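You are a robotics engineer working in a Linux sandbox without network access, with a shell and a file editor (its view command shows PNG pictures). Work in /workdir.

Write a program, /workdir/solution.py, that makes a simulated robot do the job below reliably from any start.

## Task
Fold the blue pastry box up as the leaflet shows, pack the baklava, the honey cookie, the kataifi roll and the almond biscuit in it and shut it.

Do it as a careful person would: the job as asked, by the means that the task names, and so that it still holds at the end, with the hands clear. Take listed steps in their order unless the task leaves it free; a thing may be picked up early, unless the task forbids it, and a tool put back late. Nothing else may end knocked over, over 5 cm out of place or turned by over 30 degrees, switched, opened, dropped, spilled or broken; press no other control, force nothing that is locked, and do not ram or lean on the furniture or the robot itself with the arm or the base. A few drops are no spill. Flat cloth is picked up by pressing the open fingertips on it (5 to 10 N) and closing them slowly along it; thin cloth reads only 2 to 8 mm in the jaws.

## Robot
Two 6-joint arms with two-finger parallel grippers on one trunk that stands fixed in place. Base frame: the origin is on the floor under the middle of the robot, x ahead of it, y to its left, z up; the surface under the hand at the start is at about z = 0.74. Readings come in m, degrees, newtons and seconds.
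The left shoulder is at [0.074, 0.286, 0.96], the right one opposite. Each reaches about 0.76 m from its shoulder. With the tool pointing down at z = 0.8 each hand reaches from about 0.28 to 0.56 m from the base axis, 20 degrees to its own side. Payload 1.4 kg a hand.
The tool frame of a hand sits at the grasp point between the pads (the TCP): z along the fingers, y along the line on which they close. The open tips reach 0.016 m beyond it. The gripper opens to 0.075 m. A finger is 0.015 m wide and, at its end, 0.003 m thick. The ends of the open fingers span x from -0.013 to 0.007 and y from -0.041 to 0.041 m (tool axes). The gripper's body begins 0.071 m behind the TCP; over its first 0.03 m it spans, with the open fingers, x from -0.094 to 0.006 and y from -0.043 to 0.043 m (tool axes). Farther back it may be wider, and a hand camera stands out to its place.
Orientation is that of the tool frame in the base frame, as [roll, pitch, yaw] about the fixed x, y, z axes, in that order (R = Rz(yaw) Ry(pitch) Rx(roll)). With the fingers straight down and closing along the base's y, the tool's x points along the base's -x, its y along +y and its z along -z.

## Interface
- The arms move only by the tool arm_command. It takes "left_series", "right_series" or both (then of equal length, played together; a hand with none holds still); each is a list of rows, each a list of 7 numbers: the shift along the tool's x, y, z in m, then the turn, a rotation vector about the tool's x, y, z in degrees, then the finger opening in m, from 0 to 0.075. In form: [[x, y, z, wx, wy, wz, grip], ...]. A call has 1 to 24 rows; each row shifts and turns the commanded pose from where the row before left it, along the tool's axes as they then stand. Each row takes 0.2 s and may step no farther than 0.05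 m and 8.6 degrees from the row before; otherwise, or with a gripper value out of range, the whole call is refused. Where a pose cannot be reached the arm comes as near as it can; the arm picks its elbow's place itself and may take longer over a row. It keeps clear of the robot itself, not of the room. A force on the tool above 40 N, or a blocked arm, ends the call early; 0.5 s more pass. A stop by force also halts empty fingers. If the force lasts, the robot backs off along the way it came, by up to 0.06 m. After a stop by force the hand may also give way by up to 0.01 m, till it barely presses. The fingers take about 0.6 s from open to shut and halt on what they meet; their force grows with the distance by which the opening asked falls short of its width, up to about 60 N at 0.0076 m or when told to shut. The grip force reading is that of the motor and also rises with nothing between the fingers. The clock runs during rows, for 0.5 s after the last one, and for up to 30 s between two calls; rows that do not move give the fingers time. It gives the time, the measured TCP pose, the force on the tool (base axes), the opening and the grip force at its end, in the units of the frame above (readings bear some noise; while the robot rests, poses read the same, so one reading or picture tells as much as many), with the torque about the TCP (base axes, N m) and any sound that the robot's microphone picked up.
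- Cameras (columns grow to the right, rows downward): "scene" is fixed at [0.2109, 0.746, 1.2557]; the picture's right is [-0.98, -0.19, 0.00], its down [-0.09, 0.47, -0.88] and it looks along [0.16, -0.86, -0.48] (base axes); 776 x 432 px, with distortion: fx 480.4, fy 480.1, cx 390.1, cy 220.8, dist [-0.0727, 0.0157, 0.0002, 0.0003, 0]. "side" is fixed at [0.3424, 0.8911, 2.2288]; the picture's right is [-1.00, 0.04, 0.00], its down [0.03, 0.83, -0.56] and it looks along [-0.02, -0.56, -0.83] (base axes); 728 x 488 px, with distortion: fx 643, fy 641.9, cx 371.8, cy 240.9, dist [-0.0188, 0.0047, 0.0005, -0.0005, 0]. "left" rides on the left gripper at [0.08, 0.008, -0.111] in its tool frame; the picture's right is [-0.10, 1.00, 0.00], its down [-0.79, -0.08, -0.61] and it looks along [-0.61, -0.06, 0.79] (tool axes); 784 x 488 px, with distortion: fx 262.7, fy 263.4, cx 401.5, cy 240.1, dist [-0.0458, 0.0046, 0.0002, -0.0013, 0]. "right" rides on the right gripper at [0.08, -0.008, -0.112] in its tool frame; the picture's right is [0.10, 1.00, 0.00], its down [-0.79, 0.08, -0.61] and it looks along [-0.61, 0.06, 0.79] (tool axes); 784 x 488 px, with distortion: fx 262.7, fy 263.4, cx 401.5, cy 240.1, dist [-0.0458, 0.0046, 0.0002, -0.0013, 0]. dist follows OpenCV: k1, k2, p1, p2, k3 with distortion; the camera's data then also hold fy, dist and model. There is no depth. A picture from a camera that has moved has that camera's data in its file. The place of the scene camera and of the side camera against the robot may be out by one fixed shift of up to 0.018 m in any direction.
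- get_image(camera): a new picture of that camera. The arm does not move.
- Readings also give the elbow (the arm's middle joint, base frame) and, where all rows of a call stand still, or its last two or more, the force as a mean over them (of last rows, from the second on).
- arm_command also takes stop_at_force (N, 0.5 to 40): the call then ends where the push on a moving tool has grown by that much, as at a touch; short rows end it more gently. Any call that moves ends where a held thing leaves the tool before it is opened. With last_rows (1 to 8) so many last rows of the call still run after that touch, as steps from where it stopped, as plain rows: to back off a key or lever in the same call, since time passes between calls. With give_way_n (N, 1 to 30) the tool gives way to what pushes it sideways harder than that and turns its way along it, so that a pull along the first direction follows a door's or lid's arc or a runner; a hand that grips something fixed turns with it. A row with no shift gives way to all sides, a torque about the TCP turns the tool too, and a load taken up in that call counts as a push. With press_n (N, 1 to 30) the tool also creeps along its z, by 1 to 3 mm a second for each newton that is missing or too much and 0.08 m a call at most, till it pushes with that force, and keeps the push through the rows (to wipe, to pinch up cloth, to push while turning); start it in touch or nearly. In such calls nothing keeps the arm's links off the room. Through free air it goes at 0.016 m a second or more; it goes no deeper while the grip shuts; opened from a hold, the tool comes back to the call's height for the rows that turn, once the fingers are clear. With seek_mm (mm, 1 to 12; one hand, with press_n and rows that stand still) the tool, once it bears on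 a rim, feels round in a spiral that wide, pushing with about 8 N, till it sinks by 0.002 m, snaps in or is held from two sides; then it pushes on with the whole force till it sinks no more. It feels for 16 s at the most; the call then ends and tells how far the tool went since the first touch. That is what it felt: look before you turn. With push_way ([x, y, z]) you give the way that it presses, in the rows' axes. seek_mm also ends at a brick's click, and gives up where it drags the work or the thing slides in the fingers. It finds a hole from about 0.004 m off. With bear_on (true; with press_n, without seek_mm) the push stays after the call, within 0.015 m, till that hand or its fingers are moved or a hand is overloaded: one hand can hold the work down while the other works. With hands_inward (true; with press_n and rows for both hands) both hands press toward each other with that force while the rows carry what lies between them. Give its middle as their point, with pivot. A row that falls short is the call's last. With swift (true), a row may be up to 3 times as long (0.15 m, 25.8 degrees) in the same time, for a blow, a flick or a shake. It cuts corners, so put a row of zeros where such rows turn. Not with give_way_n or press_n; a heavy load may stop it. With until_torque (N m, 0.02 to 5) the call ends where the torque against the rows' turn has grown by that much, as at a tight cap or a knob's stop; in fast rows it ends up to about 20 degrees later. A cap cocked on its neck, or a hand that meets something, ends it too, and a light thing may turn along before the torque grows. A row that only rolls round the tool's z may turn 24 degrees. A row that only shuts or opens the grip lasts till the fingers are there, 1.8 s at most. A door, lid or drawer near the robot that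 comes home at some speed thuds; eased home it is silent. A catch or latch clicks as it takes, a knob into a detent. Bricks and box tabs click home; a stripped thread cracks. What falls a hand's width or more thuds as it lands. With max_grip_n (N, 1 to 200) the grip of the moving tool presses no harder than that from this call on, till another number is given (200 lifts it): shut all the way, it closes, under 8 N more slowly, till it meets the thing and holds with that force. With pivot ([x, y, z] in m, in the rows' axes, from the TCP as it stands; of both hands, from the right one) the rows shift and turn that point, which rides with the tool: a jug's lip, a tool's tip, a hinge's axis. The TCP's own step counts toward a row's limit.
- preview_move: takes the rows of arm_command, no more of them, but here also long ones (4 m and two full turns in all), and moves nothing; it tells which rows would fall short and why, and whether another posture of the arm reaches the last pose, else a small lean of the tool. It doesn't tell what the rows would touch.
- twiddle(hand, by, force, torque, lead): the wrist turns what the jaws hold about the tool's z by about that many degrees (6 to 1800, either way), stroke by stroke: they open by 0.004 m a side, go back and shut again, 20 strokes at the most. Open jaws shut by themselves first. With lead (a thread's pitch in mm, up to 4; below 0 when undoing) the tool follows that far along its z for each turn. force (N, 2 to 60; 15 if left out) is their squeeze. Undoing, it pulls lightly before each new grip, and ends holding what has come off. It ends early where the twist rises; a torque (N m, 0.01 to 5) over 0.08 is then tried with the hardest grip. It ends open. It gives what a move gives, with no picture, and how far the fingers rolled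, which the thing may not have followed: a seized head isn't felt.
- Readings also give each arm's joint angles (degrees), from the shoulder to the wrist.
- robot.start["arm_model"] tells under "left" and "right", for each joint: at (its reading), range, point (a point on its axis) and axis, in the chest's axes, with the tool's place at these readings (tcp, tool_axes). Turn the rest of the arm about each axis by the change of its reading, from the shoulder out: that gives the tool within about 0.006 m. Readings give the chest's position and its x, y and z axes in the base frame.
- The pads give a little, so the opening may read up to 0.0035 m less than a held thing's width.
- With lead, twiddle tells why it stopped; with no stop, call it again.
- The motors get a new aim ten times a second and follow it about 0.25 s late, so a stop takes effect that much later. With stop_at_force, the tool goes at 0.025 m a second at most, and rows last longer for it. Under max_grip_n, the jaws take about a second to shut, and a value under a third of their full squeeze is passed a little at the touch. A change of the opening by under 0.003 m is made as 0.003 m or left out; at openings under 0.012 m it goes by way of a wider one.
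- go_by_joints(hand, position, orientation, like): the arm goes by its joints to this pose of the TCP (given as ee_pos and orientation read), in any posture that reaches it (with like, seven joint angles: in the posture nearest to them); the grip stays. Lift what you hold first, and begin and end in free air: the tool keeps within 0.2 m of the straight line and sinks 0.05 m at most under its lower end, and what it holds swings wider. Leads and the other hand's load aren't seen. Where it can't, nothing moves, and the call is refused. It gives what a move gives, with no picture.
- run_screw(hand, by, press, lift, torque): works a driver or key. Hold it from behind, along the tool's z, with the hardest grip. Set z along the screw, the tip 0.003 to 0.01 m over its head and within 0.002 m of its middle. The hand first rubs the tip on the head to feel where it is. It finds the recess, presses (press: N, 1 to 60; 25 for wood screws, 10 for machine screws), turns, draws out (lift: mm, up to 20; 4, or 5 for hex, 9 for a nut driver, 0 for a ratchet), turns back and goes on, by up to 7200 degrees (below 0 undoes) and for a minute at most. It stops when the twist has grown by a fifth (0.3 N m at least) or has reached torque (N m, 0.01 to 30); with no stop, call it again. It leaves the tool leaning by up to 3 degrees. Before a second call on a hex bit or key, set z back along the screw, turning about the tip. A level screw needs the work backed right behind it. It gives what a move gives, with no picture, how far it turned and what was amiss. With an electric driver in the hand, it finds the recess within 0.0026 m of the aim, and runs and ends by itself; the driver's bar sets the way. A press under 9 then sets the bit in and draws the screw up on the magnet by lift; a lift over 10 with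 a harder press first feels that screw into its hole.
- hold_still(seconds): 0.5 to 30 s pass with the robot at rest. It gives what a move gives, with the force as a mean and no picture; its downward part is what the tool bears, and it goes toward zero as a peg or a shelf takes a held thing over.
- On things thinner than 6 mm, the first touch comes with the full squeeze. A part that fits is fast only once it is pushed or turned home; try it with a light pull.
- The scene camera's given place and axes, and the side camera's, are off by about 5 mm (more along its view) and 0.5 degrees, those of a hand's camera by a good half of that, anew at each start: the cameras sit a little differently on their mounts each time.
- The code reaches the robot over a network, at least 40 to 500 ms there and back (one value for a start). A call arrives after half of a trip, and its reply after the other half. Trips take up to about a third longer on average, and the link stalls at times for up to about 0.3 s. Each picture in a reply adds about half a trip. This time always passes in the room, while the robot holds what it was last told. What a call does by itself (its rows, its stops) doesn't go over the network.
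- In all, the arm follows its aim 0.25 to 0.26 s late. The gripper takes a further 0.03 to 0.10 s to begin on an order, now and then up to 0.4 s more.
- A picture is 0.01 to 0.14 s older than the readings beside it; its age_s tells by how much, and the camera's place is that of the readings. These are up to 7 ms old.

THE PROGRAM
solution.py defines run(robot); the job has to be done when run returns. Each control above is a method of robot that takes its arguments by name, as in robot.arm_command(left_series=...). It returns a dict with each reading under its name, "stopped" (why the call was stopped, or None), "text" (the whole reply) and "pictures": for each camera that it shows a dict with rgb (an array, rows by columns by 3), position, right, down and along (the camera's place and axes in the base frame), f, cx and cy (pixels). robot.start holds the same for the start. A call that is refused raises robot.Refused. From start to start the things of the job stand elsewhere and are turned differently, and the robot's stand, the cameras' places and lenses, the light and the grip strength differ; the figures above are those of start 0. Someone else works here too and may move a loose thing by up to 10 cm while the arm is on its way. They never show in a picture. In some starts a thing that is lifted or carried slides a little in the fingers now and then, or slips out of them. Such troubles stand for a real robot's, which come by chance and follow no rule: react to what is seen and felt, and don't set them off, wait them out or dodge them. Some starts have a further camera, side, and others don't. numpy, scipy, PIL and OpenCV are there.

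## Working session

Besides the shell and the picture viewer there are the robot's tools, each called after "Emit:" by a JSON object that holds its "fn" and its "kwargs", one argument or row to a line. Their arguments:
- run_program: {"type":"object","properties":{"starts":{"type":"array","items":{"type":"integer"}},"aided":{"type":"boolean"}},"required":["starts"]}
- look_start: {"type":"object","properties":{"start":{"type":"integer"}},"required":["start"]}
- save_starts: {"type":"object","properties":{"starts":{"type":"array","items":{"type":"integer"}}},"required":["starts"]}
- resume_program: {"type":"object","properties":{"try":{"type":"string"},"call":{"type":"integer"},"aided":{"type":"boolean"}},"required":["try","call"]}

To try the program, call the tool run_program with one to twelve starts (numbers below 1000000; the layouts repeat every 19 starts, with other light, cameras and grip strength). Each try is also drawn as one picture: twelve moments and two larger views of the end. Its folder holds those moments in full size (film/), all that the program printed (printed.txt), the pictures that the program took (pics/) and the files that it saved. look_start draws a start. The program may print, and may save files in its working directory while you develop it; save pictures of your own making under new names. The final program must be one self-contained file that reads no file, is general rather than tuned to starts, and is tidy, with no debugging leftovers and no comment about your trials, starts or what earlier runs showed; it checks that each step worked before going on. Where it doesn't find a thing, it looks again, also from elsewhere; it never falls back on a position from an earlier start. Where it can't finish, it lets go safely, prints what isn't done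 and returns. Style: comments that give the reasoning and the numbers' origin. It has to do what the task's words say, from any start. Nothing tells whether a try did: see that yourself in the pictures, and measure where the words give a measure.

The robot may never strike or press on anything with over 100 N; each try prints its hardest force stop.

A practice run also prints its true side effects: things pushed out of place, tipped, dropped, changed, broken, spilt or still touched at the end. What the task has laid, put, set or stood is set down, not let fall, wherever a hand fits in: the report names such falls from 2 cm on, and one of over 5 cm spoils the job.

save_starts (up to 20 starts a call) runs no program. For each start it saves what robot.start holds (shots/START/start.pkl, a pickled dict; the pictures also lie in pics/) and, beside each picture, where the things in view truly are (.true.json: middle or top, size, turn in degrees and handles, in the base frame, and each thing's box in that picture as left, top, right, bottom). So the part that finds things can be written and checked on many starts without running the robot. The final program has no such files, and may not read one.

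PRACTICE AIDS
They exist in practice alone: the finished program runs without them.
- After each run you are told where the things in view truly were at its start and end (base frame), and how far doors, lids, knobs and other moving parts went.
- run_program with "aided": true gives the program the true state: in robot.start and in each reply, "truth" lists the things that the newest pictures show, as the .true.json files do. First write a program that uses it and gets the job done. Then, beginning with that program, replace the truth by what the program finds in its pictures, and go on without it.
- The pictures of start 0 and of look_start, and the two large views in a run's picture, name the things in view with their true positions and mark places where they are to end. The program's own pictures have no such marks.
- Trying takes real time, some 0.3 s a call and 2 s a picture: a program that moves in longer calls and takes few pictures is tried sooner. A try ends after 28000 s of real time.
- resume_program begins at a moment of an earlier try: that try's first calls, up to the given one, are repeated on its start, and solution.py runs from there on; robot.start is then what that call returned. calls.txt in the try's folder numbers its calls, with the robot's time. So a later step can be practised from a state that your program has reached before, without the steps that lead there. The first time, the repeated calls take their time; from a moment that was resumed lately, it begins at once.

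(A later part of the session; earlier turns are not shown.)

View /workdir/v/a.png

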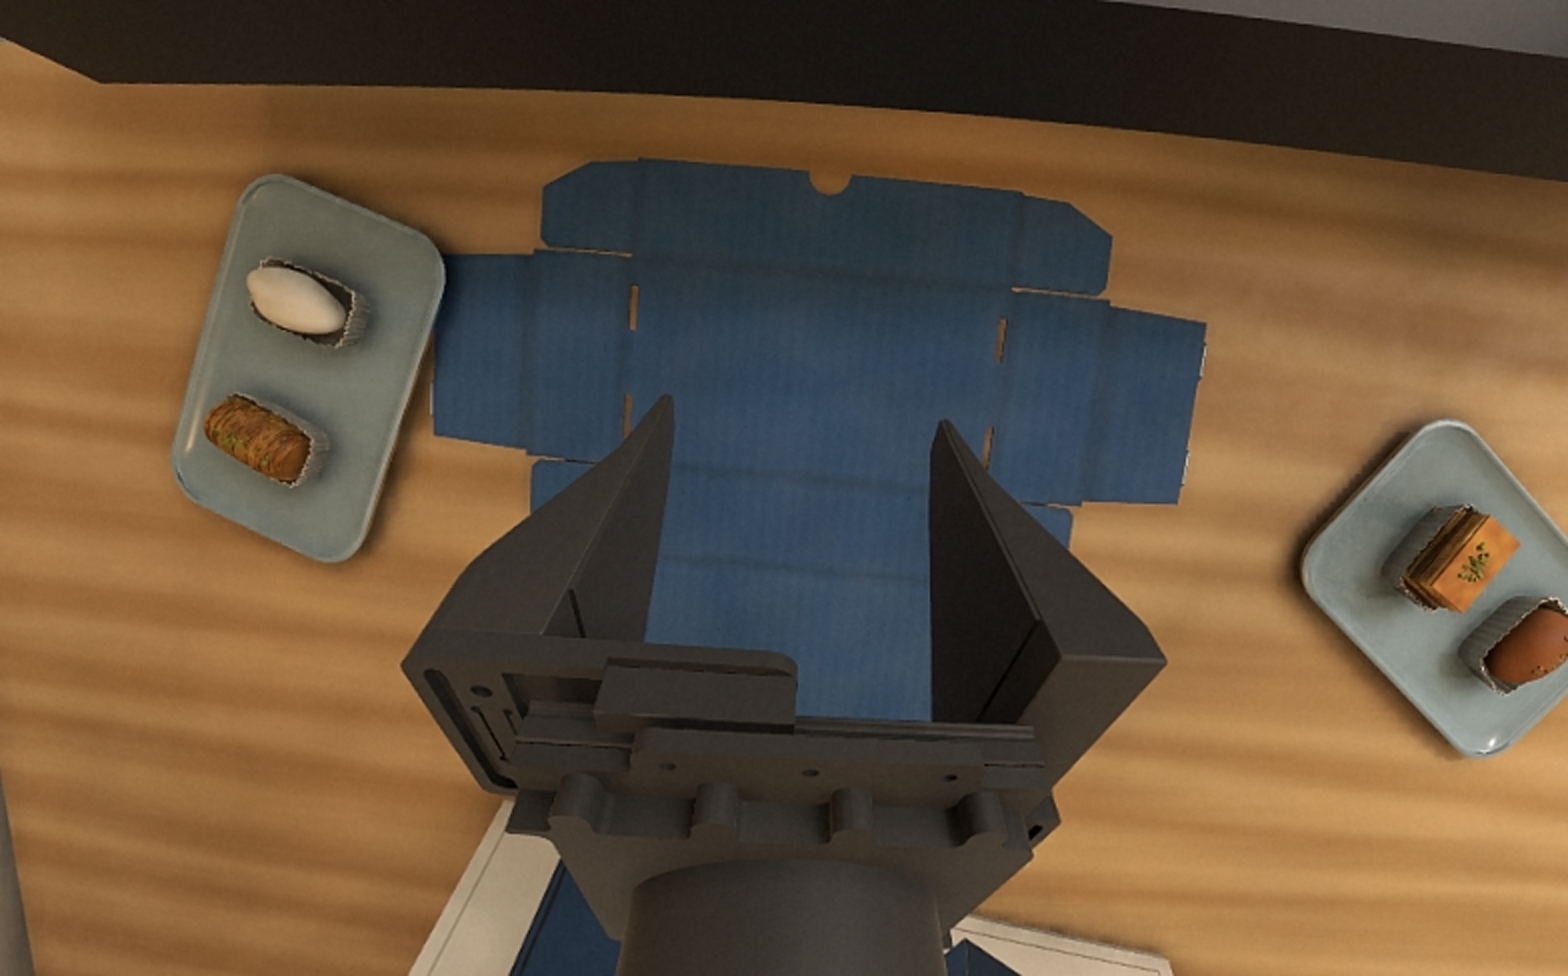

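```bash
cd /workdir/dev; cat > kin.py <<'E'
import numpy as np, cv2, pickle, time
from scipy.spatial.transform import Rotation as Rot
np.set_printoptions(precision=4,suppress=True,linewidth=200)
def rodr(w):
    return cv2.Rodrigues(np.asarray(w,float))[0]
def rvec(R):
    return Rot.from_matrix(R).as_rotvec()
def rot(axis,deg):
    a={'x':[1,0,0],'y':[0,1,0],'z':[0,0,1]}[axis] if isinstance(axis,str) else axis
    return rodr(np.radians(deg)*np.array(a,float)/np.linalg.norm(a))
DOWN=np.diag([-1.,1,-1])
J6=[0,1,3,4,5,6]
class Kin:
    def __init__(s,start,h):
        m=start['arm_model'][h]; c=np.array(start['chest position'])
        s.q0=np.radians(np.array(m['at'])[J6]); s.lim=np.radians(np.array(m['range'])[J6])
        s.pt=np.array(m['point'])[J6]+c; s.ax=np.array(m['axis'])[J6]; s.ax/=np.linalg.norm(s.ax,axis=1)[:,None]
        s.p0=np.array(m['tcp'])+c; u,_,v=np.linalg.svd(np.array(m['tool_axes']).T); s.R0=u@v
    def fk(s,q,full=False):
        R=np.eye(3); t=np.zeros(3); P=[];A=[]
        for i in range(6):
            P.append(R@s.pt[i]+t);A.append(R@s.ax[i])
            Ri=rodr(s.ax[i]*(q[i]-s.q0[i]))
            t=t+R@(s.pt[i]-Ri@s.pt[i]); R=R@Ri
        p=R@s.p0+t
        if full: return p,R@s.R0,np.array(P),np.array(A)
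        return p,R@s.R0
    def jac(s,q):
        p,R,P,A=s.fk(q,True)
        return p,R,np.vstack([np.cross(A,p-P).T,A.T])
    def ik(s,p,R,q,it=30):
        q=np.array(q,float)
        for _ in range(it):
            pc,Rc,J=s.jac(q); e=np.r_[p-pc,0.2*rvec(R@Rc.T)]; J[3:]*=0.2
            if np.linalg.norm(e)<2e-5: break
            dq=np.linalg.solve(J.T@J+1e-5*np.eye(6),J.T@e)
            q=q+dq*min(1,0.4/max(1e-9,abs(dq).max()))
        return q,np.linalg.norm(e)
    def margin(s,q):
        return np.degrees(np.minimum(q-s.lim[:,0],s.lim[:,1]-q))
E
python3 - <<'E'
from kin import *
st=pickle.load(open('../shots/0/start.pkl','rb'))
L=pickle.load(open('../runs/002_start0/log.pkl','rb'))
k=Kin(st,'right')
for t,c,r,l in L:
    q=np.radians(np.array(l['right_joint angles'])[J6]); p,R=k.fk(q)
    Rm=Rot.from_euler('xyz',l['right_orientation'],degrees=True).as_matrix()
    pc=r['pictures']['right']; Rc=np.array([pc['right'],pc['down'],pc['along']]).T
    print((p-l['right_ee_pos'])*1e3,np.degrees(rvec(R@Rm.T)), Rm.T@(pc['position']-l['right_ee_pos']),(Rm.T@Rc).T.ravel())
for s in range(0,19,3):
  st=pickle.load(open(f'../shots/{s}/start.pkl','rb'))
  for h in ['left','right']:
    k=Kin(st,h); p,R,P,A=k.fk(np.radians([0,0,90,0,90,0]),True)
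    if s==0: print(h,p,R,P,A,sep='\n')
    pc=st['pictures'][h];Rc=np.array([pc['right'],pc['down'],pc['along']]).T;Rm=Rot.from_euler('xyz',st[h+'_orientation'],degrees=True).as_matrix()
    print(s,h,p,Rm.T@(pc['position']-st[h+'_ee_pos']),(Rm.T@Rc).T.ravel(),pc['f'],pc['fy'],pc['cx'],pc['cy'],pc['dist'])
E
```

```text
[0.4548 0.1757 0.0197] [ 0.0534 -0.0658  0.0009] [ 0.0801 -0.0071 -0.1115] [ 0.0976  0.9952  0.0002 -0.7867  0.0772 -0.6125 -0.6094  0.0597  0.7906]
[0.2975 0.226  0.3479] [ 0.0064 -0.0057  0.0802] [ 0.08   -0.0073 -0.112 ] [ 0.0972  0.9953  0.0005 -0.7875  0.0772 -0.6115 -0.6087  0.0591  0.7912]
[ 0.0204  0.0144 -0.2131] [-0.0225  0.0309  0.0662] [ 0.0801 -0.0072 -0.1119] [ 0.0977  0.9952 -0.0006 -0.7874  0.0768 -0.6116 -0.6087  0.0601  0.7912]
[0.0581 0.1342 0.5259] [ 0.0503  0.0558 -0.0136] [ 0.0803 -0.0072 -0.1118] [ 0.0973  0.9953 -0.0001 -0.7871  0.0769 -0.6119 -0.6091  0.0596  0.7909]
[-0.1732 -0.1967 -0.1765] [-0.0099  0.0087  0.1108] [ 0.0807 -0.0081 -0.1116] [ 0.0991  0.9951 -0.0004 -0.7869  0.078  -0.6122 -0.6092  0.0609  0.7907]
[ 0.2793 -0.3649 -0.0989] [ 0.0015  0.0135 -0.0576] [ 0.0799 -0.0077 -0.1117] [ 0.0985  0.9951 -0.001  -0.787   0.0773 -0.612  -0.609   0.061   0.7908]
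left
[0.5653 0.3    1.24  ]
[[-0.      0.0001  1.    ]
 [-0.      1.     -0.0001]
 [-1.     -0.     -0.    ]]
[[0.0601 0.3    0.9191]
 [0.0801 0.3    0.96  ]
 [0.0801 0.2999 1.224 ]
 [0.3251 0.3    1.284 ]
 [0.3991 0.3    1.3235]
 [0.4344 0.3    1.284 ]]
[[ 0.      0.     -1.    ]
 [ 0.0001  1.      0.    ]
 [ 0.0001  1.      0.    ]
 [ 0.0001  1.      0.    ]
 [-0.     -0.      1.    ]
 [-1.      0.0001  0.    ]]
0 left [0.5653 0.3    1.24  ] [ 0.08    0.0073 -0.111 ] [-0.0981  0.9951 -0.0006 -0.7867 -0.0779 -0.6123 -0.6094 -0.0596  0.7906] 262.7 263.4 401.5 240.1 [-0.0458  0.0046  0.0002 -0.0013  0.    ]
right
[ 0.5654 -0.3     1.24  ]
[[-0.0001 -0.      1.    ]
 [ 0.      1.      0.    ]
 [-1.      0.     -0.0001]]
[[ 0.0601 -0.3     0.9191]
 [ 0.0801 -0.3     0.96  ]
 [ 0.0801 -0.2999  1.224 ]
 [ 0.3251 -0.3     1.284 ]
 [ 0.3991 -0.3     1.3235]
 [ 0.4344 -0.3     1.2841]]
[[ 0.      0.      1.    ]
 [ 0.      1.      0.    ]
 [ 0.      1.     -0.    ]
 [ 0.      1.      0.    ]
 [-0.0001 -0.     -1.    ]
 [ 1.      0.     -0.0001]]
0 right [ 0.5654 -0.3     1.24  ] [ 0.0799 -0.0073 -0.1119] [ 0.0982  0.9951 -0.0001 -0.7873  0.0775 -0.6116 -0.6087  0.0601  0.7912] 262.7 263.4 401.5 240.1 [-0.0458  0.0046  0.0002 -0.0013  0.    ]
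3 left [0.5654 0.3    1.2399] [ 0.0801  0.0077 -0.1113] [-0.099   0.995   0.0022 -0.7868 -0.0769 -0.6124 -0.6092 -0.0623  0.7905] 262.7 263.4 401.5 240.1 [-0.0458  0.0046  0.0002 -0.0013  0.    ]
3 right [ 0.5654 -0.3     1.24  ] [ 0.0796 -0.0075 -0.1122] [ 0.0962  0.9954  0.0017 -0.7871  0.0771 -0.612  -0.6092  0.0574  0.7908] 262.7 263.4 401.5 240.1 [-0.0458  0.0046  0.0002 -0.0013  0.    ]
6 left [0.5652 0.3002 1.24  ] [ 0.0799  0.0081 -0.1106] [-0.097   0.9953  0.0009 -0.7862 -0.0761 -0.6134 -0.6104 -0.0602  0.7899] 262.7 263.4 401.5 240.1 [-0.0458  0.0046  0.0002 -0.0013  0.    ]
6 right [ 0.5654 -0.2999  1.24  ] [ 0.0806 -0.0085 -0.1118] [ 0.0982  0.9951  0.0004 -0.7865  0.0778 -0.6127 -0.6098  0.0599  0.7903] 262.7 263.4 401.5 240.1 [-0.0458  0.0046  0.0002 -0.0013  0.    ]
9 left [0.5653 0.3    1.2399] [ 0.0802  0.0076 -0.111 ] [-0.0978  0.9952  0.0001 -0.7863 -0.0773 -0.6129 -0.61   -0.0601  0.7901] 262.7 263.4 401.5 240.1 [-0.0458  0.0046  0.0002 -0.0013  0.    ]
9 right [ 0.5653 -0.3     1.2399] [ 0.0797 -0.0076 -0.1117] [ 0.0981  0.9952 -0.0005 -0.7864  0.0772 -0.613  -0.61    0.0605  0.7901] 262.7 263.4 401.5 240.1 [-0.0458  0.0046  0.0002 -0.0013  0.    ]
12 left [0.5654 0.3    1.2399] [ 0.0798  0.0076 -0.1109] [-0.0971  0.9953  0.0006 -0.7872 -0.0765 -0.612  -0.6089 -0.0598  0.7909] 262.7 263.4 401.5 240.1 [-0.0458  0.0046  0.0002 -0.0013  0.    ]
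12 right [ 0.5653 -0.3001  1.24  ] [ 0.0805 -0.007  -0.1121] [ 0.0978  0.9952 -0.0001 -0.7868  0.0773 -0.6125 -0.6095  0.06    0.7905] 262.7 263.4 401.5 240.1 [-0.0458  0.0046  0.0002 -0.0013  0.    ]
15 left [0.5652 0.3    1.2401] [ 0.0804  0.0077 -0.1107] [-0.0986  0.9951  0.0005 -0.7876 -0.0778 -0.6113 -0.6083 -0.0606  0.7914] 262.7 263.4 401.5 240.1 [-0.0458  0.0046  0.0002 -0.0013  0.    ]
15 right [ 0.5652 -0.3     1.2399] [ 0.0793 -0.0076 -0.1121] [ 0.0964  0.9953  0.0003 -0.7878  0.0764 -0.6111 -0.6082  0.0587  0.7916] 262.7 263.4 401.5 240.1 [-0.0458  0.0046  0.0002 -0.0013  0.    ]
18 left [0.5657 0.3001 1.24  ] [ 0.0799  0.0072 -0.1109] [-0.0972  0.9953 -0.0001 -0.788  -0.077  -0.6109 -0.6079 -0.0593  0.7917] 262.7 263.4 401.5 240.1 [-0.0458  0.0046  0.0002 -0.0013  0.    ]
18 right [ 0.5657 -0.2999  1.2399] [ 0.0808 -0.0075 -0.1119] [ 0.0966  0.9953  0.0002 -0.7875  0.0766 -0.6115 -0.6087  0.0589  0.7912] 262.7 263.4 401.5 240.1 [-0.0458  0.0046  0.0002 -0.0013  0.    ]
```

```bash
cd /workdir/dev; cat > base1.py <<'E'
HANDS=('left','right')
def tool(yaw=0,pitch=0,roll=0):
    """fingers down, then turned about z by yaw; pitch>0 points the fingers along the tool's own -x (forward), roll about tool x"""
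    return rot('z',yaw)@rot('y',-pitch)@rot('x',roll)@DOWN
class Dev:
    def __init__(s,robot):
        s.r=robot; s.last=robot.start; s.log=[]
        st=robot.start if 'arm_model' in robot.start else pickle.load(open('/workdir/shots/0/start.pkl','rb'))
        s.kin={h:Kin(st,h) for h in HANDS}
        s.cmd={h:s.meas(h) for h in HANDS}
        s.grip={h:min(0.075,max(0,s.last[h+'_gripper_width'])) for h in HANDS}
        s.truth={}
    def meas(s,h):
        return np.array(s.last[h+'_ee_pos']),Rot.from_euler('xyz',s.last[h+'_orientation'],degrees=True).as_matrix()
    def q(s,h): return np.radians(np.array(s.last[h+'_joint angles'])[J6])
    def rows(s,h,p,R,g=None,step=0.03,turn=7,n=None):
        p0,R0=s.cmd[h]; g=s.grip[h] if g is None else g
        rv=Rot.from_matrix(R0.T@R).as_rotvec()
        n=n or max(1,int(np.ceil(max(np.linalg.norm(p-p0)/step,np.degrees(np.linalg.norm(rv))/turn))))
        out=[];Rc=R0
        for i in range(n):
            out.append([*map(float,Rc.T@(p-p0)/n),*map(float,np.degrees(rv)/n),float(g)])
            Rc=Rc@Rot.from_rotvec(rv/n).as_matrix()
        return out
    def ok(s,h,p,R):
        q,e=s.kin[h].ik(np.array(p,float),R,s.q(h),60)
        return e<1e-3 and s.kin[h].margin(q).min()>1.5,q
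    def go(s,h,p,R=None,g=None,step=0.03,turn=7,n=None,quiet=False,**kw):
        p=np.array(p,float); R=s.cmd[h][1] if R is None else R
        o,q=s.ok(h,p,R)
        if not o:
            print('UNREACHABLE',h,p,np.degrees(q)); return None
        rows=s.rows(h,p,R,g,step,turn,n)
        for i in range(0,len(rows),24):
            s.last=s.r.arm_command(**{h+'_series':rows[i:i+24]},**kw)
            if s.last['stopped']: break
        s.cmd[h]=(p,R)
        if g is not None: s.grip[h]=g
        s.log.append(('move',h,s.last,(p,R)))
        if not quiet: s.show(h)
        return s.last
    def show(s,h):
        p,R=s.meas(h); pc,Rc=s.cmd[h]
        print(h[0],s.last['clock'],'cmd',pc,'err',np.round((p-pc)*1e3,1),np.round(Rot.from_matrix(R@Rc.T).as_rotvec(degrees=True),1),'F',s.last[h+'_contact_force'],'w',s.last[h+'_gripper_width'],s.last['stopped'] or '',s.angles())
    def angles(s,r=None):
        r=r or s.last; out=''
        tr=r.get('truth') or []
        if isinstance(tr,dict): tr=tr.get('things',[])
        for t in tr:
            s.truth[t['name']]=t
            if 'now' in t and abs(t['now'])>0.3 and 'blue' in t['name']: out+=' %s=%.0f'%(''.join(w[0] for w in t['name'].split()[3:]),t['now'])
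            if t['name']=='blue pastry box': out+=' box%s y%.0f t%.0f'%(t['centre'],t['yaw'],t['tilt'])
        return out
    def snap(s,*cams,tag=''):
        for c in cams:
            r=s.r.get_image(camera=c)
            s.log.append((tag,c,r,s.last))
        return r
    def save(s):
        pickle.dump(s.log,open('log.pkl','wb'))
E
cat > e2.py <<'E'
def run(robot):
    d=Dev(robot)
    print(robot.start['truth'] if not isinstance(robot.start['truth'],list) else robot.start['truth'][:2])
    rng=np.random.default_rng(int(robot.start['left_ee_pos'][0]*1e4))
    d.go('left',[0.32,0.33,0.98],DOWN); d.go('right',[0.32,-0.33,0.98],DOWN)
    b=np.array([t for t in robot.start['truth'] if t['name']=='blue pastry box'][0]['centre'])
    for h,sg in (('right',-1),('left',1)):
        n=0
        while n<22:
            p=np.r_[b[:2]+rng.uniform([-0.06,-0.14],[0.08,0.14]),rng.uniform(0.785,0.86)]
            R=tool(-sg*rng.uniform(-30,110),rng.uniform(-30,35),rng.uniform(-30,30))
            cam=p+R@[0.09,0,-0.12]
            if cam[0]<0.22 or cam[2]<0.8 or not d.ok(h,p,R)[0] or d.kin[h].margin(d.ok(h,p,R)[1]).min()<8: continue
            d.go(h,p,R); d.snap(h,tag='cal'); n+=1
        d.go(h,[0.34,sg*0.1,0.95],tool(-sg*20))
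        d.go(h,[0.32,sg*0.33,0.98],DOWN)
    d.save()
E
cat kin.py base1.py e2.py > ../solution.py
```

```text
(no output)
```

Emit:
{"fn": "run_program", "kwargs": {
  "starts": [18,5],
  "aided": true
}}

```text
start 18: the program ran to its end; ended at 133 s after 94 calls; force stops 0; side effects: none; picture: runs/003_start18/film.png
truly, at the start (base frame, m): blue pastry box middle [0.408, -0.043, 0.741], turned -97.0 degrees; baklava middle [0.404, 0.317, 0.759], turned -5.0 degrees; blue pastry box inside top [0.412, -0.043, 0.742], turned -97.0 degrees; honey cookie middle [0.416, 0.392, 0.759], turned -12.0 degrees; kataifi roll middle [0.54, -0.393, 0.759], turned -2.0 degrees; almond biscuit middle [0.536, -0.318, 0.759], turned 5.0 degrees; blue pastry box right front ear middle [0.316, -0.153, 0.741], turned to -0.0 degrees (shut 90.0, open 0.0); blue pastry box right outer wall middle [0.392, -0.168, 0.741], turned to 0.0 degrees (shut 90.0, open 0.0); blue pastry box front wall middle [0.331, -0.033, 0.741], turned to 0.0 degrees (shut 90.0, open 0.0); blue pastry box right wall top middle [0.388, -0.195, 0.741], turned to 0.0 degrees (shut 90.0, open 0.0); blue pastry box left front ear middle [0.348, 0.088, 0.741], turned to -0.0 degrees (shut 90.0, open 0.0); blue pastry box right inner wall middle [0.385, -0.221, 0.741], turned to 0.0 degrees (shut 90.0, open 0.0); blue pastry box right back ear middle [0.469, -0.173, 0.741], turned to 0.0 degrees (shut 90.0, open 0.0); blue pastry box left outer wall middle [0.424, 0.082, 0.741], turned to 0.0 degrees (shut 90.0, open 0.0); blue pastry box left wall top middle [0.428, 0.109, 0.741], turned to 0.0 degrees (shut 90.0, open 0.0); blue pastry box back wall middle [0.486, -0.053,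 0.741], turned to -0.0 degrees (shut 90.0, open 0.0)
truly, at the end (base frame, m): blue pastry box middle [0.408, -0.043, 0.741], turned -97.0 degrees; baklava middle [0.404, 0.317, 0.759], turned -5.0 degrees; blue pastry box inside top [0.412, -0.043, 0.742], turned -97.0 degrees; honey cookie middle [0.416, 0.392, 0.759], turned -12.0 degrees; kataifi roll middle [0.54, -0.393, 0.759], turned -2.0 degrees; almond biscuit middle [0.536, -0.318, 0.759], turned 5.0 degrees; oblong sweet dish middle [0.41, 0.355, 0.745], turned -9.0 degrees; blue pastry box right inner wall middle [0.385, -0.221, 0.741], turned to 0.0 degrees (shut 90.0, open 0.0); blue pastry box right wall top middle [0.388, -0.195, 0.741], turned to 0.0 degrees (shut 90.0, open 0.0); blue pastry box right front ear middle [0.316, -0.153, 0.741], turned to -0.0 degrees (shut 90.0, open 0.0); blue pastry box right outer wall middle [0.392, -0.168, 0.741], turned to 0.0 degrees (shut 90.0, open 0.0); oblong sweet dish middle [0.538, -0.355, 0.745], turned 3.0 degrees; blue pastry box right back ear middle [0.469, -0.173, 0.741], turned to 0.0 degrees (shut 90.0, open 0.0); blue pastry box left inner wall middle [0.431, 0.136, 0.741], turned to 0.0 degrees (shut 90.0, open 0.0); blue pastry box left front ear middle [0.348, 0.088, 0.741], turned to -0.0 degrees (shut 90.0, open 0.0); blue pastry box left wall top middle [0.428, 0.109, 0.741], turned to 0.0 degrees (shut 90.0, open 0.0)
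truly, parts that move: blue pastry box right front ear turns from 90 (shut) to 0 (open) degrees: -0 at the start, -0 to -0 on the way, -0 at the end; blue pastry box right outer wall turns from 90 (shut) to 0 (open) degrees: 0 at the start, 0 to 0 on the way, 0 at the end; blue pastry box front wall turns from 90 (shut) to 0 (open) degrees: 0 at the start, 0 to 0 on the way, 0 at the end; blue pastry box right wall top turns from 90 (shut) to 0 (open) degrees: 0 at the start, 0 to 0 on the way, 0 at the end; blue pastry box left front ear turns from 90 (shut) to 0 (open) degrees: -0 at the start, -0 to -0 on the way, -0 at the end; blue pastry box right inner wall turns from 90 (shut) to 0 (open) degrees: 0 at the start, 0 to 0 on the way, 0 at the end; blue pastry box right back ear turns from 90 (shut) to 0 (open) degrees: 0 at the start, 0 to 0 on the way, 0 at the end; blue pastry box left outer wall turns from 90 (shut) to 0 (open) degrees: 0 at the start, 0 to 0 on the way, 0 at the end
 -7.1, -1.1] w 0.075   box[0.408, -0.043, 0.741] y-97 t0
l 92.3 cmd [0.3858 0.0351 0.8226] err [ 1.1 -1.6 -7.3] [ 0.6  0.1 -0.7] F [1.8, -1.1, -0.7] w 0.075   box[0.408, -0.043, 0.741] y-97 t0
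l 94.0 cmd [0.3988 0.0689 0.8092] err [-1.9 -0.3 -6.1] [0.1 0.8 0.5] F [4.2, -5.1, -0.8] w 0.075   box[0.408, -0.043, 0.741] y-97 t0
l 97.2 cmd [0.476  0.039  0.7952] err [1.1 0.1 2.6] [-0.2 -0.5  0.7] F [2.5, -1.6, 0.8] w 0.075   box[0.408, -0.043, 0.741] y-97 t0
l 101.1 cmd [0.458  0.0088 0.8088] err [-2.1 -0.8 -6.2] [ 1.1  0.5 -0.6] F [3.9, -2.5, -0.9] w 0.075   box[0.408, -0.043, 0.741] y-97 t0
l 103.7 cmd [ 0.3739 -0.0458  0.8407] err [-0.9  4.3 -6.8] [0.6 0.4 0.7] F [0.7, -1.0, -0.7] w 0.075   box[0.408, -0.043, 0.741] y-97 t0
l 105.9 cmd [0.4444 0.0969 0.8575] err [-2.9 -3.8  3.2] [-1.1 -0.3  0.2] F [-1.8, 1.4, 0.6] w 0.075   box[0.408, -0.043, 0.741] y-97 t0
l 107.8 cmd [ 0.3707 -0.0516  0.8475] err [-2.1 -0.5 -2.2] [-0.3  0.7  0.4] F [-2.1, 3.3, 0.0] w 0.075   box[0.408, -0.043, 0.741] y-97 t0
l 109.5 cmd [0.3567 0.0478 0.7877] err [-0.5 -0.6 -3.4] [ 0.9  0.2 -0.6] F [1.2, -2.3, -1.1] w 0.075   box[0.408, -0.043, 0.741] y-97 t0
l 111.9 cmd [ 0.4427 -0.0308  0.8549] err [-1.3 -0.   2.7] [ 0.3 -0.7 -0.4] F [-6.5, 2.7, -0.3] w 0.075   box[0.408, -0.043, 0.741] y-97 t0
l 113.4 cmd [ 0.3819 -0.0736  0.807 ] err [ 0.7 -0.2  4.3] [-1.1 -0.3 -0.5] F [-0.1, 0.7, 0.0] w 0.075   box[0.408, -0.043, 0.741] y-97 t0
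l 115.8 cmd [ 0.4106 -0.0668  0.8081] err [-0.9  1.5 -6.1] [0.5 0.9 0.7] F [0.8, -0.9, 0.3] w 0.075   box[0.408, -0.043, 0.741] y-97 t0
l 117.3 cmd [ 0.3955 -0.1541  0.8128] err [1.6 3.3 0.9] [ 0.5 -0.7 -0.1] F [-3.1, 3.5, 0.2] w 0.075   box[0.408, -0.043, 0.741] y-97 t0
l 120.4 cmd [0.3856 0.0689 0.8401] err [-2.  -2.4 -5.3] [-0.3  0.1 -0.6] F [3.5, -3.7, -0.6] w 0.075   box[0.408, -0.043, 0.741] y-97 t0
l 121.8 cmd [0.361  0.0066 0.8438] err [ 0.5  2.8 -4.5] [0.7 0.5 0.7] F [2.3, -2.6, 0.6] w 0.075   box[0.408, -0.043, 0.741] y-97 t0
l 125.7 cmd [ 0.4071 -0.1825  0.7912] err [-1.5  5.4  3.3] [0.3 0.4 0.9] F [-4.1, 4.8, 1.8] w 0.075   box[0.408, -0.043, 0.741] y-97 t0
l 128.5 cmd [0.484  0.0946 0.8564] err [ -4.9   1.3 -12.2] [ 0.8  1.2 -0.5] F [-2.9, 0.8, -0.6] w 0.075   box[0.408, -0.043, 0.741] y-97 t0
l 130.7 cmd [0.34 0.1  0.95] err [ 3.8  2.  -5.2] [ 0.6  0.3 -0.5] F [1.2, -0.5, -1.2] w 0.075   box[0.408, -0.043, 0.741] y-97 t0
l 132.8 cmd [0.32 0.33 0.98] err [-1.2  0.4 -0.8] [0.5 0.5 0.3] F [1.2, -0.2, -0.5] w 0.075   box[0.408, -0.043, 0.741] y-97 t0

start 5: the program ran to its end; ended at 137 s after 94 calls; force stops 0; side effects: none; picture: runs/003_start5/film.png
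truly, at the start (base frame, m): blue pastry box middle [0.398, -0.065, 0.741], turned -73.0 degrees; baklava middle [0.565, 0.388, 0.759], turned -102.0 degrees; blue pastry box inside top [0.402, -0.064, 0.742], turned -73.0 degrees; honey cookie middle [0.638, 0.367, 0.759], turned -109.0 degrees; kataifi roll middle [0.514, -0.342, 0.759], turned 120.0 degrees; almond biscuit middle [0.452, -0.386, 0.759], turned 127.0 degrees; blue pastry box left inner wall middle [0.346, 0.107, 0.741], turned to 0.0 degrees (shut 90.0, open 0.0); blue pastry box left wall top middle [0.354, 0.081, 0.741], turned to 0.0 degrees (shut 90.0, open 0.0); blue pastry box left outer wall middle [0.362, 0.055, 0.741], turned to 0.0 degrees (shut 90.0, open 0.0); blue pastry box left back ear middle [0.437, 0.073, 0.741], turned to 0.0 degrees (shut 90.0, open 0.0); blue pastry box left front ear middle [0.289, 0.029, 0.741], turned to -0.0 degrees (shut 90.0, open 0.0); blue pastry box left lid wing middle [0.518, 0.086, 0.741], turned to 0.0 degrees (shut 90.0, open 0.0); blue pastry box front wall middle [0.323, -0.088, 0.741], turned to 0.0 degrees (shut 90.0, open 0.0); blue pastry box right front ear middle [0.359, -0.204, 0.741], turned to -0.0 degrees (shut 90.0, open 0.0); blue pastry box right outer wall middle [0.434, -0.186, 0.741], turned to 0.0 degrees (shut 90.0, open 0.0); blue pastry box right wall top middle [0.442, -0.212, 0.741], turned to 0.0 degrees (shut 90.0, open 0.0)
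truly, at the end (base frame, m): blue pastry box middle [0.398, -0.065, 0.741], turned -73.0 degrees; baklava middle [0.565, 0.388, 0.759], turned -102.0 degrees; blue pastry box inside top [0.402, -0.064, 0.742], turned -73.0 degrees; honey cookie middle [0.638, 0.367, 0.759], turned -109.0 degrees; kataifi roll middle [0.514, -0.342, 0.759], turned 120.0 degrees; almond biscuit middle [0.452, -0.386, 0.759], turned 127.0 degrees; blue pastry box right front ear middle [0.359, -0.204, 0.741], turned to -0.0 degrees (shut 90.0, open 0.0); blue pastry box left lid wing middle [0.518, 0.086, 0.741], turned to 0.0 degrees (shut 90.0, open 0.0); blue pastry box left back ear middle [0.437, 0.073, 0.741], turned to 0.0 degrees (shut 90.0, open 0.0); blue pastry box right inner wall middle [0.449, -0.238, 0.741], turned to 0.0 degrees (shut 90.0, open 0.0); oblong sweet dish middle [0.483, -0.364, 0.745], turned 125.0 degrees; blue pastry box right wall top middle [0.442, -0.212, 0.741], turned to 0.0 degrees (shut 90.0, open 0.0); blue pastry box left inner wall middle [0.346, 0.107, 0.741], turned to 0.0 degrees (shut 90.0, open 0.0); blue pastry box right outer wall middle [0.434, -0.186, 0.741], turned to 0.0 degrees (shut 90.0, open 0.0); blue pastry box left wall top middle [0.354, 0.081, 0.741], turned to 0.0 degrees (shut 90.0, open 0.0); blue pastry box left outer wall middle [0.362, 0.055, 0.741], turned to 0.0 degrees (shut 90.0, open 0.0)
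truly, parts that move: blue pastry box left inner wall turns from 90 (shut) to 0 (open) degrees: 0 at the start, 0 to 0 on the way, 0 at the end; blue pastry box left wall top turns from 90 (shut) to 0 (open) degrees: 0 at the start, 0 to 0 on the way, 0 at the end; blue pastry box left outer wall turns from 90 (shut) to 0 (open) degrees: 0 at the start, 0 to 0 on the way, 0 at the end; blue pastry box left back ear turns from 90 (shut) to 0 (open) degrees: 0 at the start, 0 to 0 on the way, 0 at the end; blue pastry box left front ear turns from 90 (shut) to 0 (open) degrees: -0 at the start, -0 to -0 on the way, -0 at the end; blue pastry box left lid wing turns from 90 (shut) to 0 (open) degrees: 0 at the start, 0 to 0 on the way, 0 at the end; blue pastry box front wall turns from 90 (shut) to 0 (open) degrees: 0 at the start, 0 to 0 on the way, 0 at the end; blue pastry box right front ear turns from 90 (shut) to 0 (open) degrees: -0 at the start, -0 to -0 on the way, -0 at the end
 cmd [ 0.4579 -0.0422  0.8412] err [-2.3 -1.4  4. ] [-0.3 -0.  -0.8] F [-6.7, 5.7, -0.3] w 0.075   box[0.398, -0.065, 0.741] y-73 t0
l 95.4 cmd [ 0.3971 -0.0346  0.8363] err [ 0.6  0.3 -5.4] [-0.1  0.8  0.8] F [2.5, -2.4, 0.9] w 0.075   box[0.398, -0.065, 0.741] y-73 t0
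l 97.5 cmd [ 0.4259 -0.1877  0.8463] err [2.2 2.6 7.4] [-0.7 -0.4  1.1] F [-3.7, 5.6, 0.2] w 0.075   box[0.398, -0.065, 0.741] y-73 t0
l 99.7 cmd [ 0.3966 -0.0267  0.8367] err [-2.  -4.3 -4.6] [-0.7  0.2  0.1] F [2.7, -4.3, 0.1] w 0.075   box[0.398, -0.065, 0.741] y-73 t0
l 103.5 cmd [ 0.4175 -0.0317  0.8584] err [-2.6 -0.5 -5.4] [ 0.9  0.3 -0.7] F [0.6, 0.2, -0.4] w 0.075   box[0.398, -0.065, 0.741] y-73 t0
l 107.2 cmd [ 0.4145 -0.0131  0.8258] err [1.  1.8 3.7] [ 0.3 -0.3  0.7] F [-1.7, 1.0, -1.0] w 0.075   box[0.398, -0.065, 0.741] y-73 t0
l 111.0 cmd [ 0.3768 -0.0604  0.8153] err [-2.3  1.6 -4. ] [ 0.3  0.1 -0.4] F [0.4, -0.3, -0.4] w 0.075   box[0.398, -0.065, 0.741] y-73 t0
l 114.0 cmd [0.3596 0.0715 0.8431] err [ 1.8 -2.5  3.4] [-1.3 -0.4  0.7] F [-1.3, 1.9, 0.2] w 0.075   box[0.398, -0.065, 0.741] y-73 t0
l 116.5 cmd [ 0.4063 -0.0516  0.7951] err [-4.6  0.8  3.4] [ 0.6 -0.3 -0.5] F [-0.4, 0.0, -0.3] w 0.075   box[0.398, -0.065, 0.741] y-73 t0
l 119.1 cmd [0.4394 0.0436 0.8467] err [ -3.6   0.6 -10. ] [0.6 0.9 0. ] F [0.3, -0.2, -0.7] w 0.075   box[0.398, -0.065, 0.741] y-73 t0
l 121.2 cmd [ 0.3385 -0.0849  0.8585] err [ 3.3  1.7 -4. ] [0.5 0.3 0.1] F [2.1, -1.9, 0.0] w 0.075   box[0.398, -0.065, 0.741] y-73 t0
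l 123.1 cmd [ 0.466  -0.0877  0.8268] err [-0.9 -2.6  6.9] [-0.3 -0.2  0.2] F [-6.2, 4.0, 0.2] w 0.075   box[0.398, -0.065, 0.741] y-73 t0
l 125.5 cmd [0.4519 0.0326 0.8289] err [-0.1  0.2 -7.1] [-0.4  0.4  0.6] F [-1.8, 2.9, -0.5] w 0.075   box[0.398, -0.065, 0.741] y-73 t0
l 127.0 cmd [ 0.4532 -0.0571  0.7944] err [-7.  81.5 23.3] [  11.7  -30.8 -116.4] F [2.5, -1.7, -0.7] w 0.075   box[0.398, -0.065, 0.741] y-73 t0
l 130.3 cmd [ 0.4196 -0.0903  0.8177] err [ 19.7 134.8   4.3] [ 19.   -2.1 -45.8] F [2.0, -1.7, -0.3] w 0.075   box[0.398, -0.065, 0.741] y-73 t0
l 132.9 cmd [ 0.3658 -0.1588  0.8152] err [ -9.8 199.6 -12.7] [ 18.5  -2.  -46.6] F [2.0, -1.3, -1.0] w 0.075   box[0.398, -0.065, 0.741] y-73 t0
l 135.9 cmd [0.34 0.1  0.95] err [140.9  75.9  48.5] [ 17.7  -5.7 -49.8] F [-3.4, 2.1, -0.7] w 0.075   box[0.398, -0.065, 0.741] y-73 t0
l 136.7 cmd [0.32 0.33 0.98] err [ 165.5 -146.1   17.7] [ 19.   -2.6 -68.4] F [-4.4, 2.5, -1.6] w 0.075   box[0.398, -0.065, 0.741] y-73 t0
```

```bash
cd /workdir/dev; cat > vis0.py <<'E'
from kin import *
def camR(pc):
    u,_,v=np.linalg.svd(np.array([pc['right'],pc['down'],pc['along']]).T); return u@v
def proj_c(pc,X):
    z=np.maximum(X[...,2],1e-4); x=X[...,0]/z; y=X[...,1]/z
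    k1,k2,p1,p2,k3=pc['dist']; r2=np.minimum(x*x+y*y,4.5); f=1+r2*(k1+r2*(k2+r2*k3))
    xd=x*f+2*p1*x*y+p2*(r2+2*x*x); yd=y*f+p1*(r2+2*y*y)+2*p2*x*y
    return np.stack([pc['f']*xd+pc['cx'],pc['fy']*yd+pc['cy']],-1)
def proj(pc,P,pose=None):
    t,R=pose or (pc['position'],camR(pc))
    return proj_c(pc,(P-t)@R)
def rectify(pc,pose,x0,x1,y0,y1,res,z=0.0015,img=None):
    xs=np.arange(x0,x1,res); ys=np.arange(y1,y0,-res)
    X,Y=np.meshgrid(xs,ys); uv=proj(pc,np.stack([X,Y,X*0+z],-1),pose).astype(np.float32)
    return cv2.remap(pc['rgb'] if img is None else img,uv[...,0],uv[...,1],cv2.INTER_CUBIC)
def boxpose(truth):
    b=[t for t in truth if t['name']=='blue pastry box'][0]
    return np.r_[b['centre'][:2],0.74],rot('z',b['yaw'])
def sample(img,uv):
    uv=uv.astype(np.float32); sh=uv.shape[:-1]
    o=cv2.remap(img,uv[...,0].reshape(sh[0],-1),uv[...,1].reshape(sh[0],-1),cv2.INTER_LINEAR,borderMode=cv2.BORDER_CONSTANT,borderValue=np.nan)
    return o.reshape(sh+img.shape[2:])
E
python3 - <<'E'
from vis0 import *
L=[x for x in pickle.load(open('../runs/003_start18/log.pkl','rb')) if x[0]=='cal']
ims=[]
for tag,h,r,l in L[:24]:
    pc=r['pictures'][h]; b,Rb=boxpose(r['truth'])
    pose=(Rb.T@(pc['position']-b),Rb.T@camR(pc))
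    im=rectify(pc,pose,-0.25,0.25,-0.14,0.29,0.0016)
    for u in (-0.1005,0.1005,-0.2045,0.2045): cv2.line(im,(int((u+0.25)/0.0016),0),(int((u+0.25)/0.0016),500),(255,255,0))
    for v in (-0.103,0.252): cv2.line(im,(0,int((0.29-v)/0.0016)),(500,int((0.29-v)/0.0016)),(255,255,0))
    ims.append(im)
cv2.imwrite('../v/a.png',np.vstack([np.hstack(ims[i:i+6]) for i in range(0,24,6)])[...,::-1])
E
```

```text
(no output)
```

View /workdir/v/a.png

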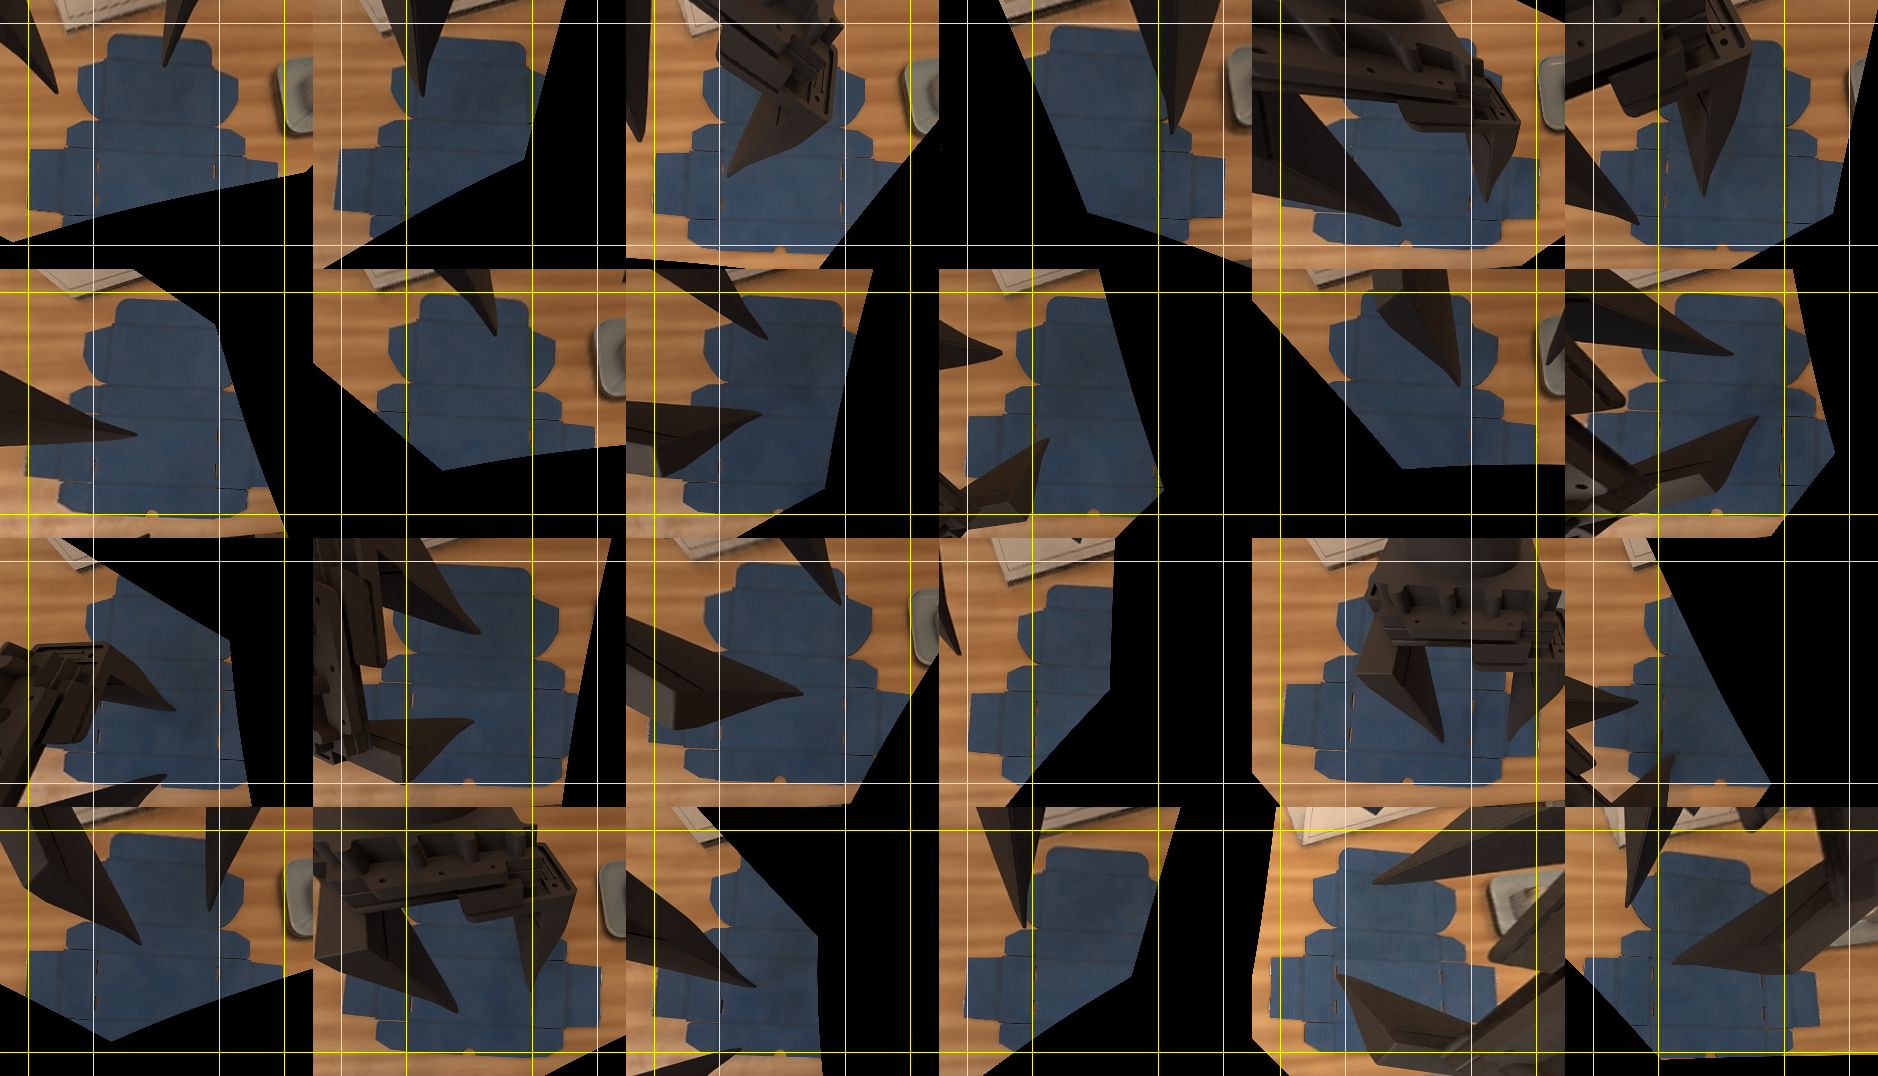

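```bash
cd /workdir/dev; cat > fit0.py <<'E'
from vis0 import *
HALF=[(0.011,-0.103),(0.098,-0.103),(0.098,-0.1015),(0.122,-0.1015),(0.1445,-0.088),(0.1445,-0.058),None,(0.1465,-0.0535),(0.153,-0.0535),None,(0.155,-0.051),(0.2045,-0.050),(0.2045,0.05),(0.155,0.051),None,(0.1445,0.058),(0.1445,0.088),(0.122,0.1015),(0.105,0.1015),None,(0.1,0.112),(0.118,0.13),(0.129,0.16),(0.129,0.195),(0.0925,0.203),None,(0.09,0.208),(0.09,0.24),(0.078,0.252),(0,0.252)]
def outline_pts(half,step=0.004):
    P=[];N=[];I=[]
    for i,(a,b) in enumerate(zip(half[:-1],half[1:])):
        if a is None or b is None: continue
        a=np.array(a);b=np.array(b);L=np.linalg.norm(b-a)
        if L<0.003: continue
        n=max(1,int(L/step)); d=(b-a)/L
        for t in (np.arange(n)+0.5)/n:
            for s in (1,-1):
                p=a+(b-a)*t; P.append([s*p[0],p[1],0.0015]);N.append([s*d[1],-d[0],0]);I.append(i)
    return np.array(P),np.array(N),np.array(I)
def blueness(rgb):
    f=cv2.GaussianBlur(rgb.astype(np.float32),(0,0),0.7)
    return np.dstack([(f[...,2]-f[...,0])/(f.sum(-1)+30),f[...,0]-f[...,2]])
def fit(pc,pose,P,N,ranges=(40,30,20,12,8,5,4,3,3),prior=(0.01,0.06)):
    B=blueness(pc['rgb']); t,R=pose; t0,R0=pose
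    for rg in ranges:
        uv=proj(pc,P,(t,R)); T=np.cross([0,0,1.],N)
        tu=proj(pc,P+T*1e-3,(t,R))-uv; n=np.c_[tu[:,1],-tu[:,0]]; n/=np.linalg.norm(n,axis=1)[:,None]+1e-12
        n*=np.sign(((proj(pc,P+N*1e-3,(t,R))-uv)*n).sum(1))[:,None]
        s=np.arange(-rg-3,rg+3.01,0.5)
        S=sample(B,uv[:,None]+n[:,None]*s[None,:,None])
        g=S[:,7:-5,1]-S[:,5:-7,1]
        good=(S[:,:-12,0]>0.03)&(S[:,12:,0]<-0.12)
        g=np.where(good,g,0); g=np.nan_to_num(g)*(1-0.3*abs(s[6:-6])/rg)
        k=g.argmax(1); ok=(g.max(1)>8)&(((P-t)@R)[:,2]>0.03)
        # sub-pixel: half level crossing of R-B
        d=np.zeros(len(P))
        for i in np.nonzero(ok)[0]:
            w=S[i,k[i]:k[i]+13,1]; m=(w[:2].mean()+w[-2:].mean())/2
            d[i]=s[k[i]]-0.25+0.5*np.clip((w[-2:].mean()-w)/(w[-2:].mean()-w[:2].mean()),0,1).sum()
        tgt=uv+n*d[:,None]; ok&=np.isfinite(d)
        for it in range(4):
            def res(x):
                return ((proj(pc,P[ok],(t+x[:3],rodr(x[3:])@R))-tgt[ok])*n[ok]).sum(1)
            r=res(np.zeros(6)); Jm=np.array([(res(e*1e-5)-r)/1e-5 for e in np.eye(6)]).T
            sc=max(0.5,rg/5); w=1/(1+(r/sc)**2)/sc**2/4
            W=np.diag([1/prior[0]**2]*3+[1/prior[1]**2]*3)
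            x=-np.linalg.solve(Jm.T@(Jm*w[:,None])+W,Jm.T@(w*r)+W@np.r_[t-t0,rvec(R@R0.T)])
            t=t+x[:3];R=rodr(x[3:])@R
    cov=np.linalg.inv(Jm.T@(Jm*w[:,None])+W)
    return (t,R),ok,r,cov
if __name__=='__main__':
    import sys
    P,N,I=outline_pts(HALF); ims=[];out=[]
    for run in ['003_start18','003_start5']:
      for tag,h,r,l in [x for x in pickle.load(open(f'../runs/{run}/log.pkl','rb')) if x[0]=='cal']:
        pc=r['pictures'][h]; b,Rb=boxpose(r['truth'])
        pose=(Rb.T@(pc['position']-b),Rb.T@camR(pc))
        p2,ok,res,cov=fit(pc,pose,P,N)
        if ok.sum()>130 and np.median(abs(res))<1.0:
            im=rectify(pc,p2,-0.22,0.22,-0.12,0.27,0.00025).astype(np.float32)
            m=(im.max(-1)>60)&(np.ptp(im,axis=-1)>20)
            m=cv2.erode(m.astype(np.uint8),np.ones((1,1)))
            bad=cv2.dilate(cv2.morphologyEx(1-m,cv2.MORPH_OPEN,np.ones((15,15))),np.ones((15,15)))
            ims.append((im*(1-bad[...,None]),1-bad))
            if len(ims)==1: A=ims[0][0];Wt=ims[0][1].astype(float)
            else: A=A+ims[-1][0];Wt=Wt+ims[-1][1]; ims[-1]=0
    print(len(ims))
    A=(A+A[:,::-1])/(Wt+Wt[:,::-1]+1e-6)[...,None]
    np.save('mean.npy',A)
    im=A.clip(0,255).astype(np.uint8).copy()
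    for u in np.arange(0,0.22,0.01): cv2.line(im,(int((u+0.22)/0.00025),0),(int((u+0.22)/0.00025),2000),(255,255,0) if round(u*100)%5==0 else (120,120,120))
    for v in np.arange(-0.12,0.27,0.01): cv2.line(im,(0,int((0.27-v)/0.00025)),(2000,int((0.27-v)/0.00025)),(255,255,0) if round(v*100)%5==0 else (120,120,120))
    for p in P: cv2.circle(im,(int((p[0]+0.22)/0.00025),int((0.27-p[1])/0.00025)),2,(255,0,0),-1)
    cv2.imwrite('../v/a.png',im[:,840:,::-1])
E
python3 fit0.py
```

```text
79
```

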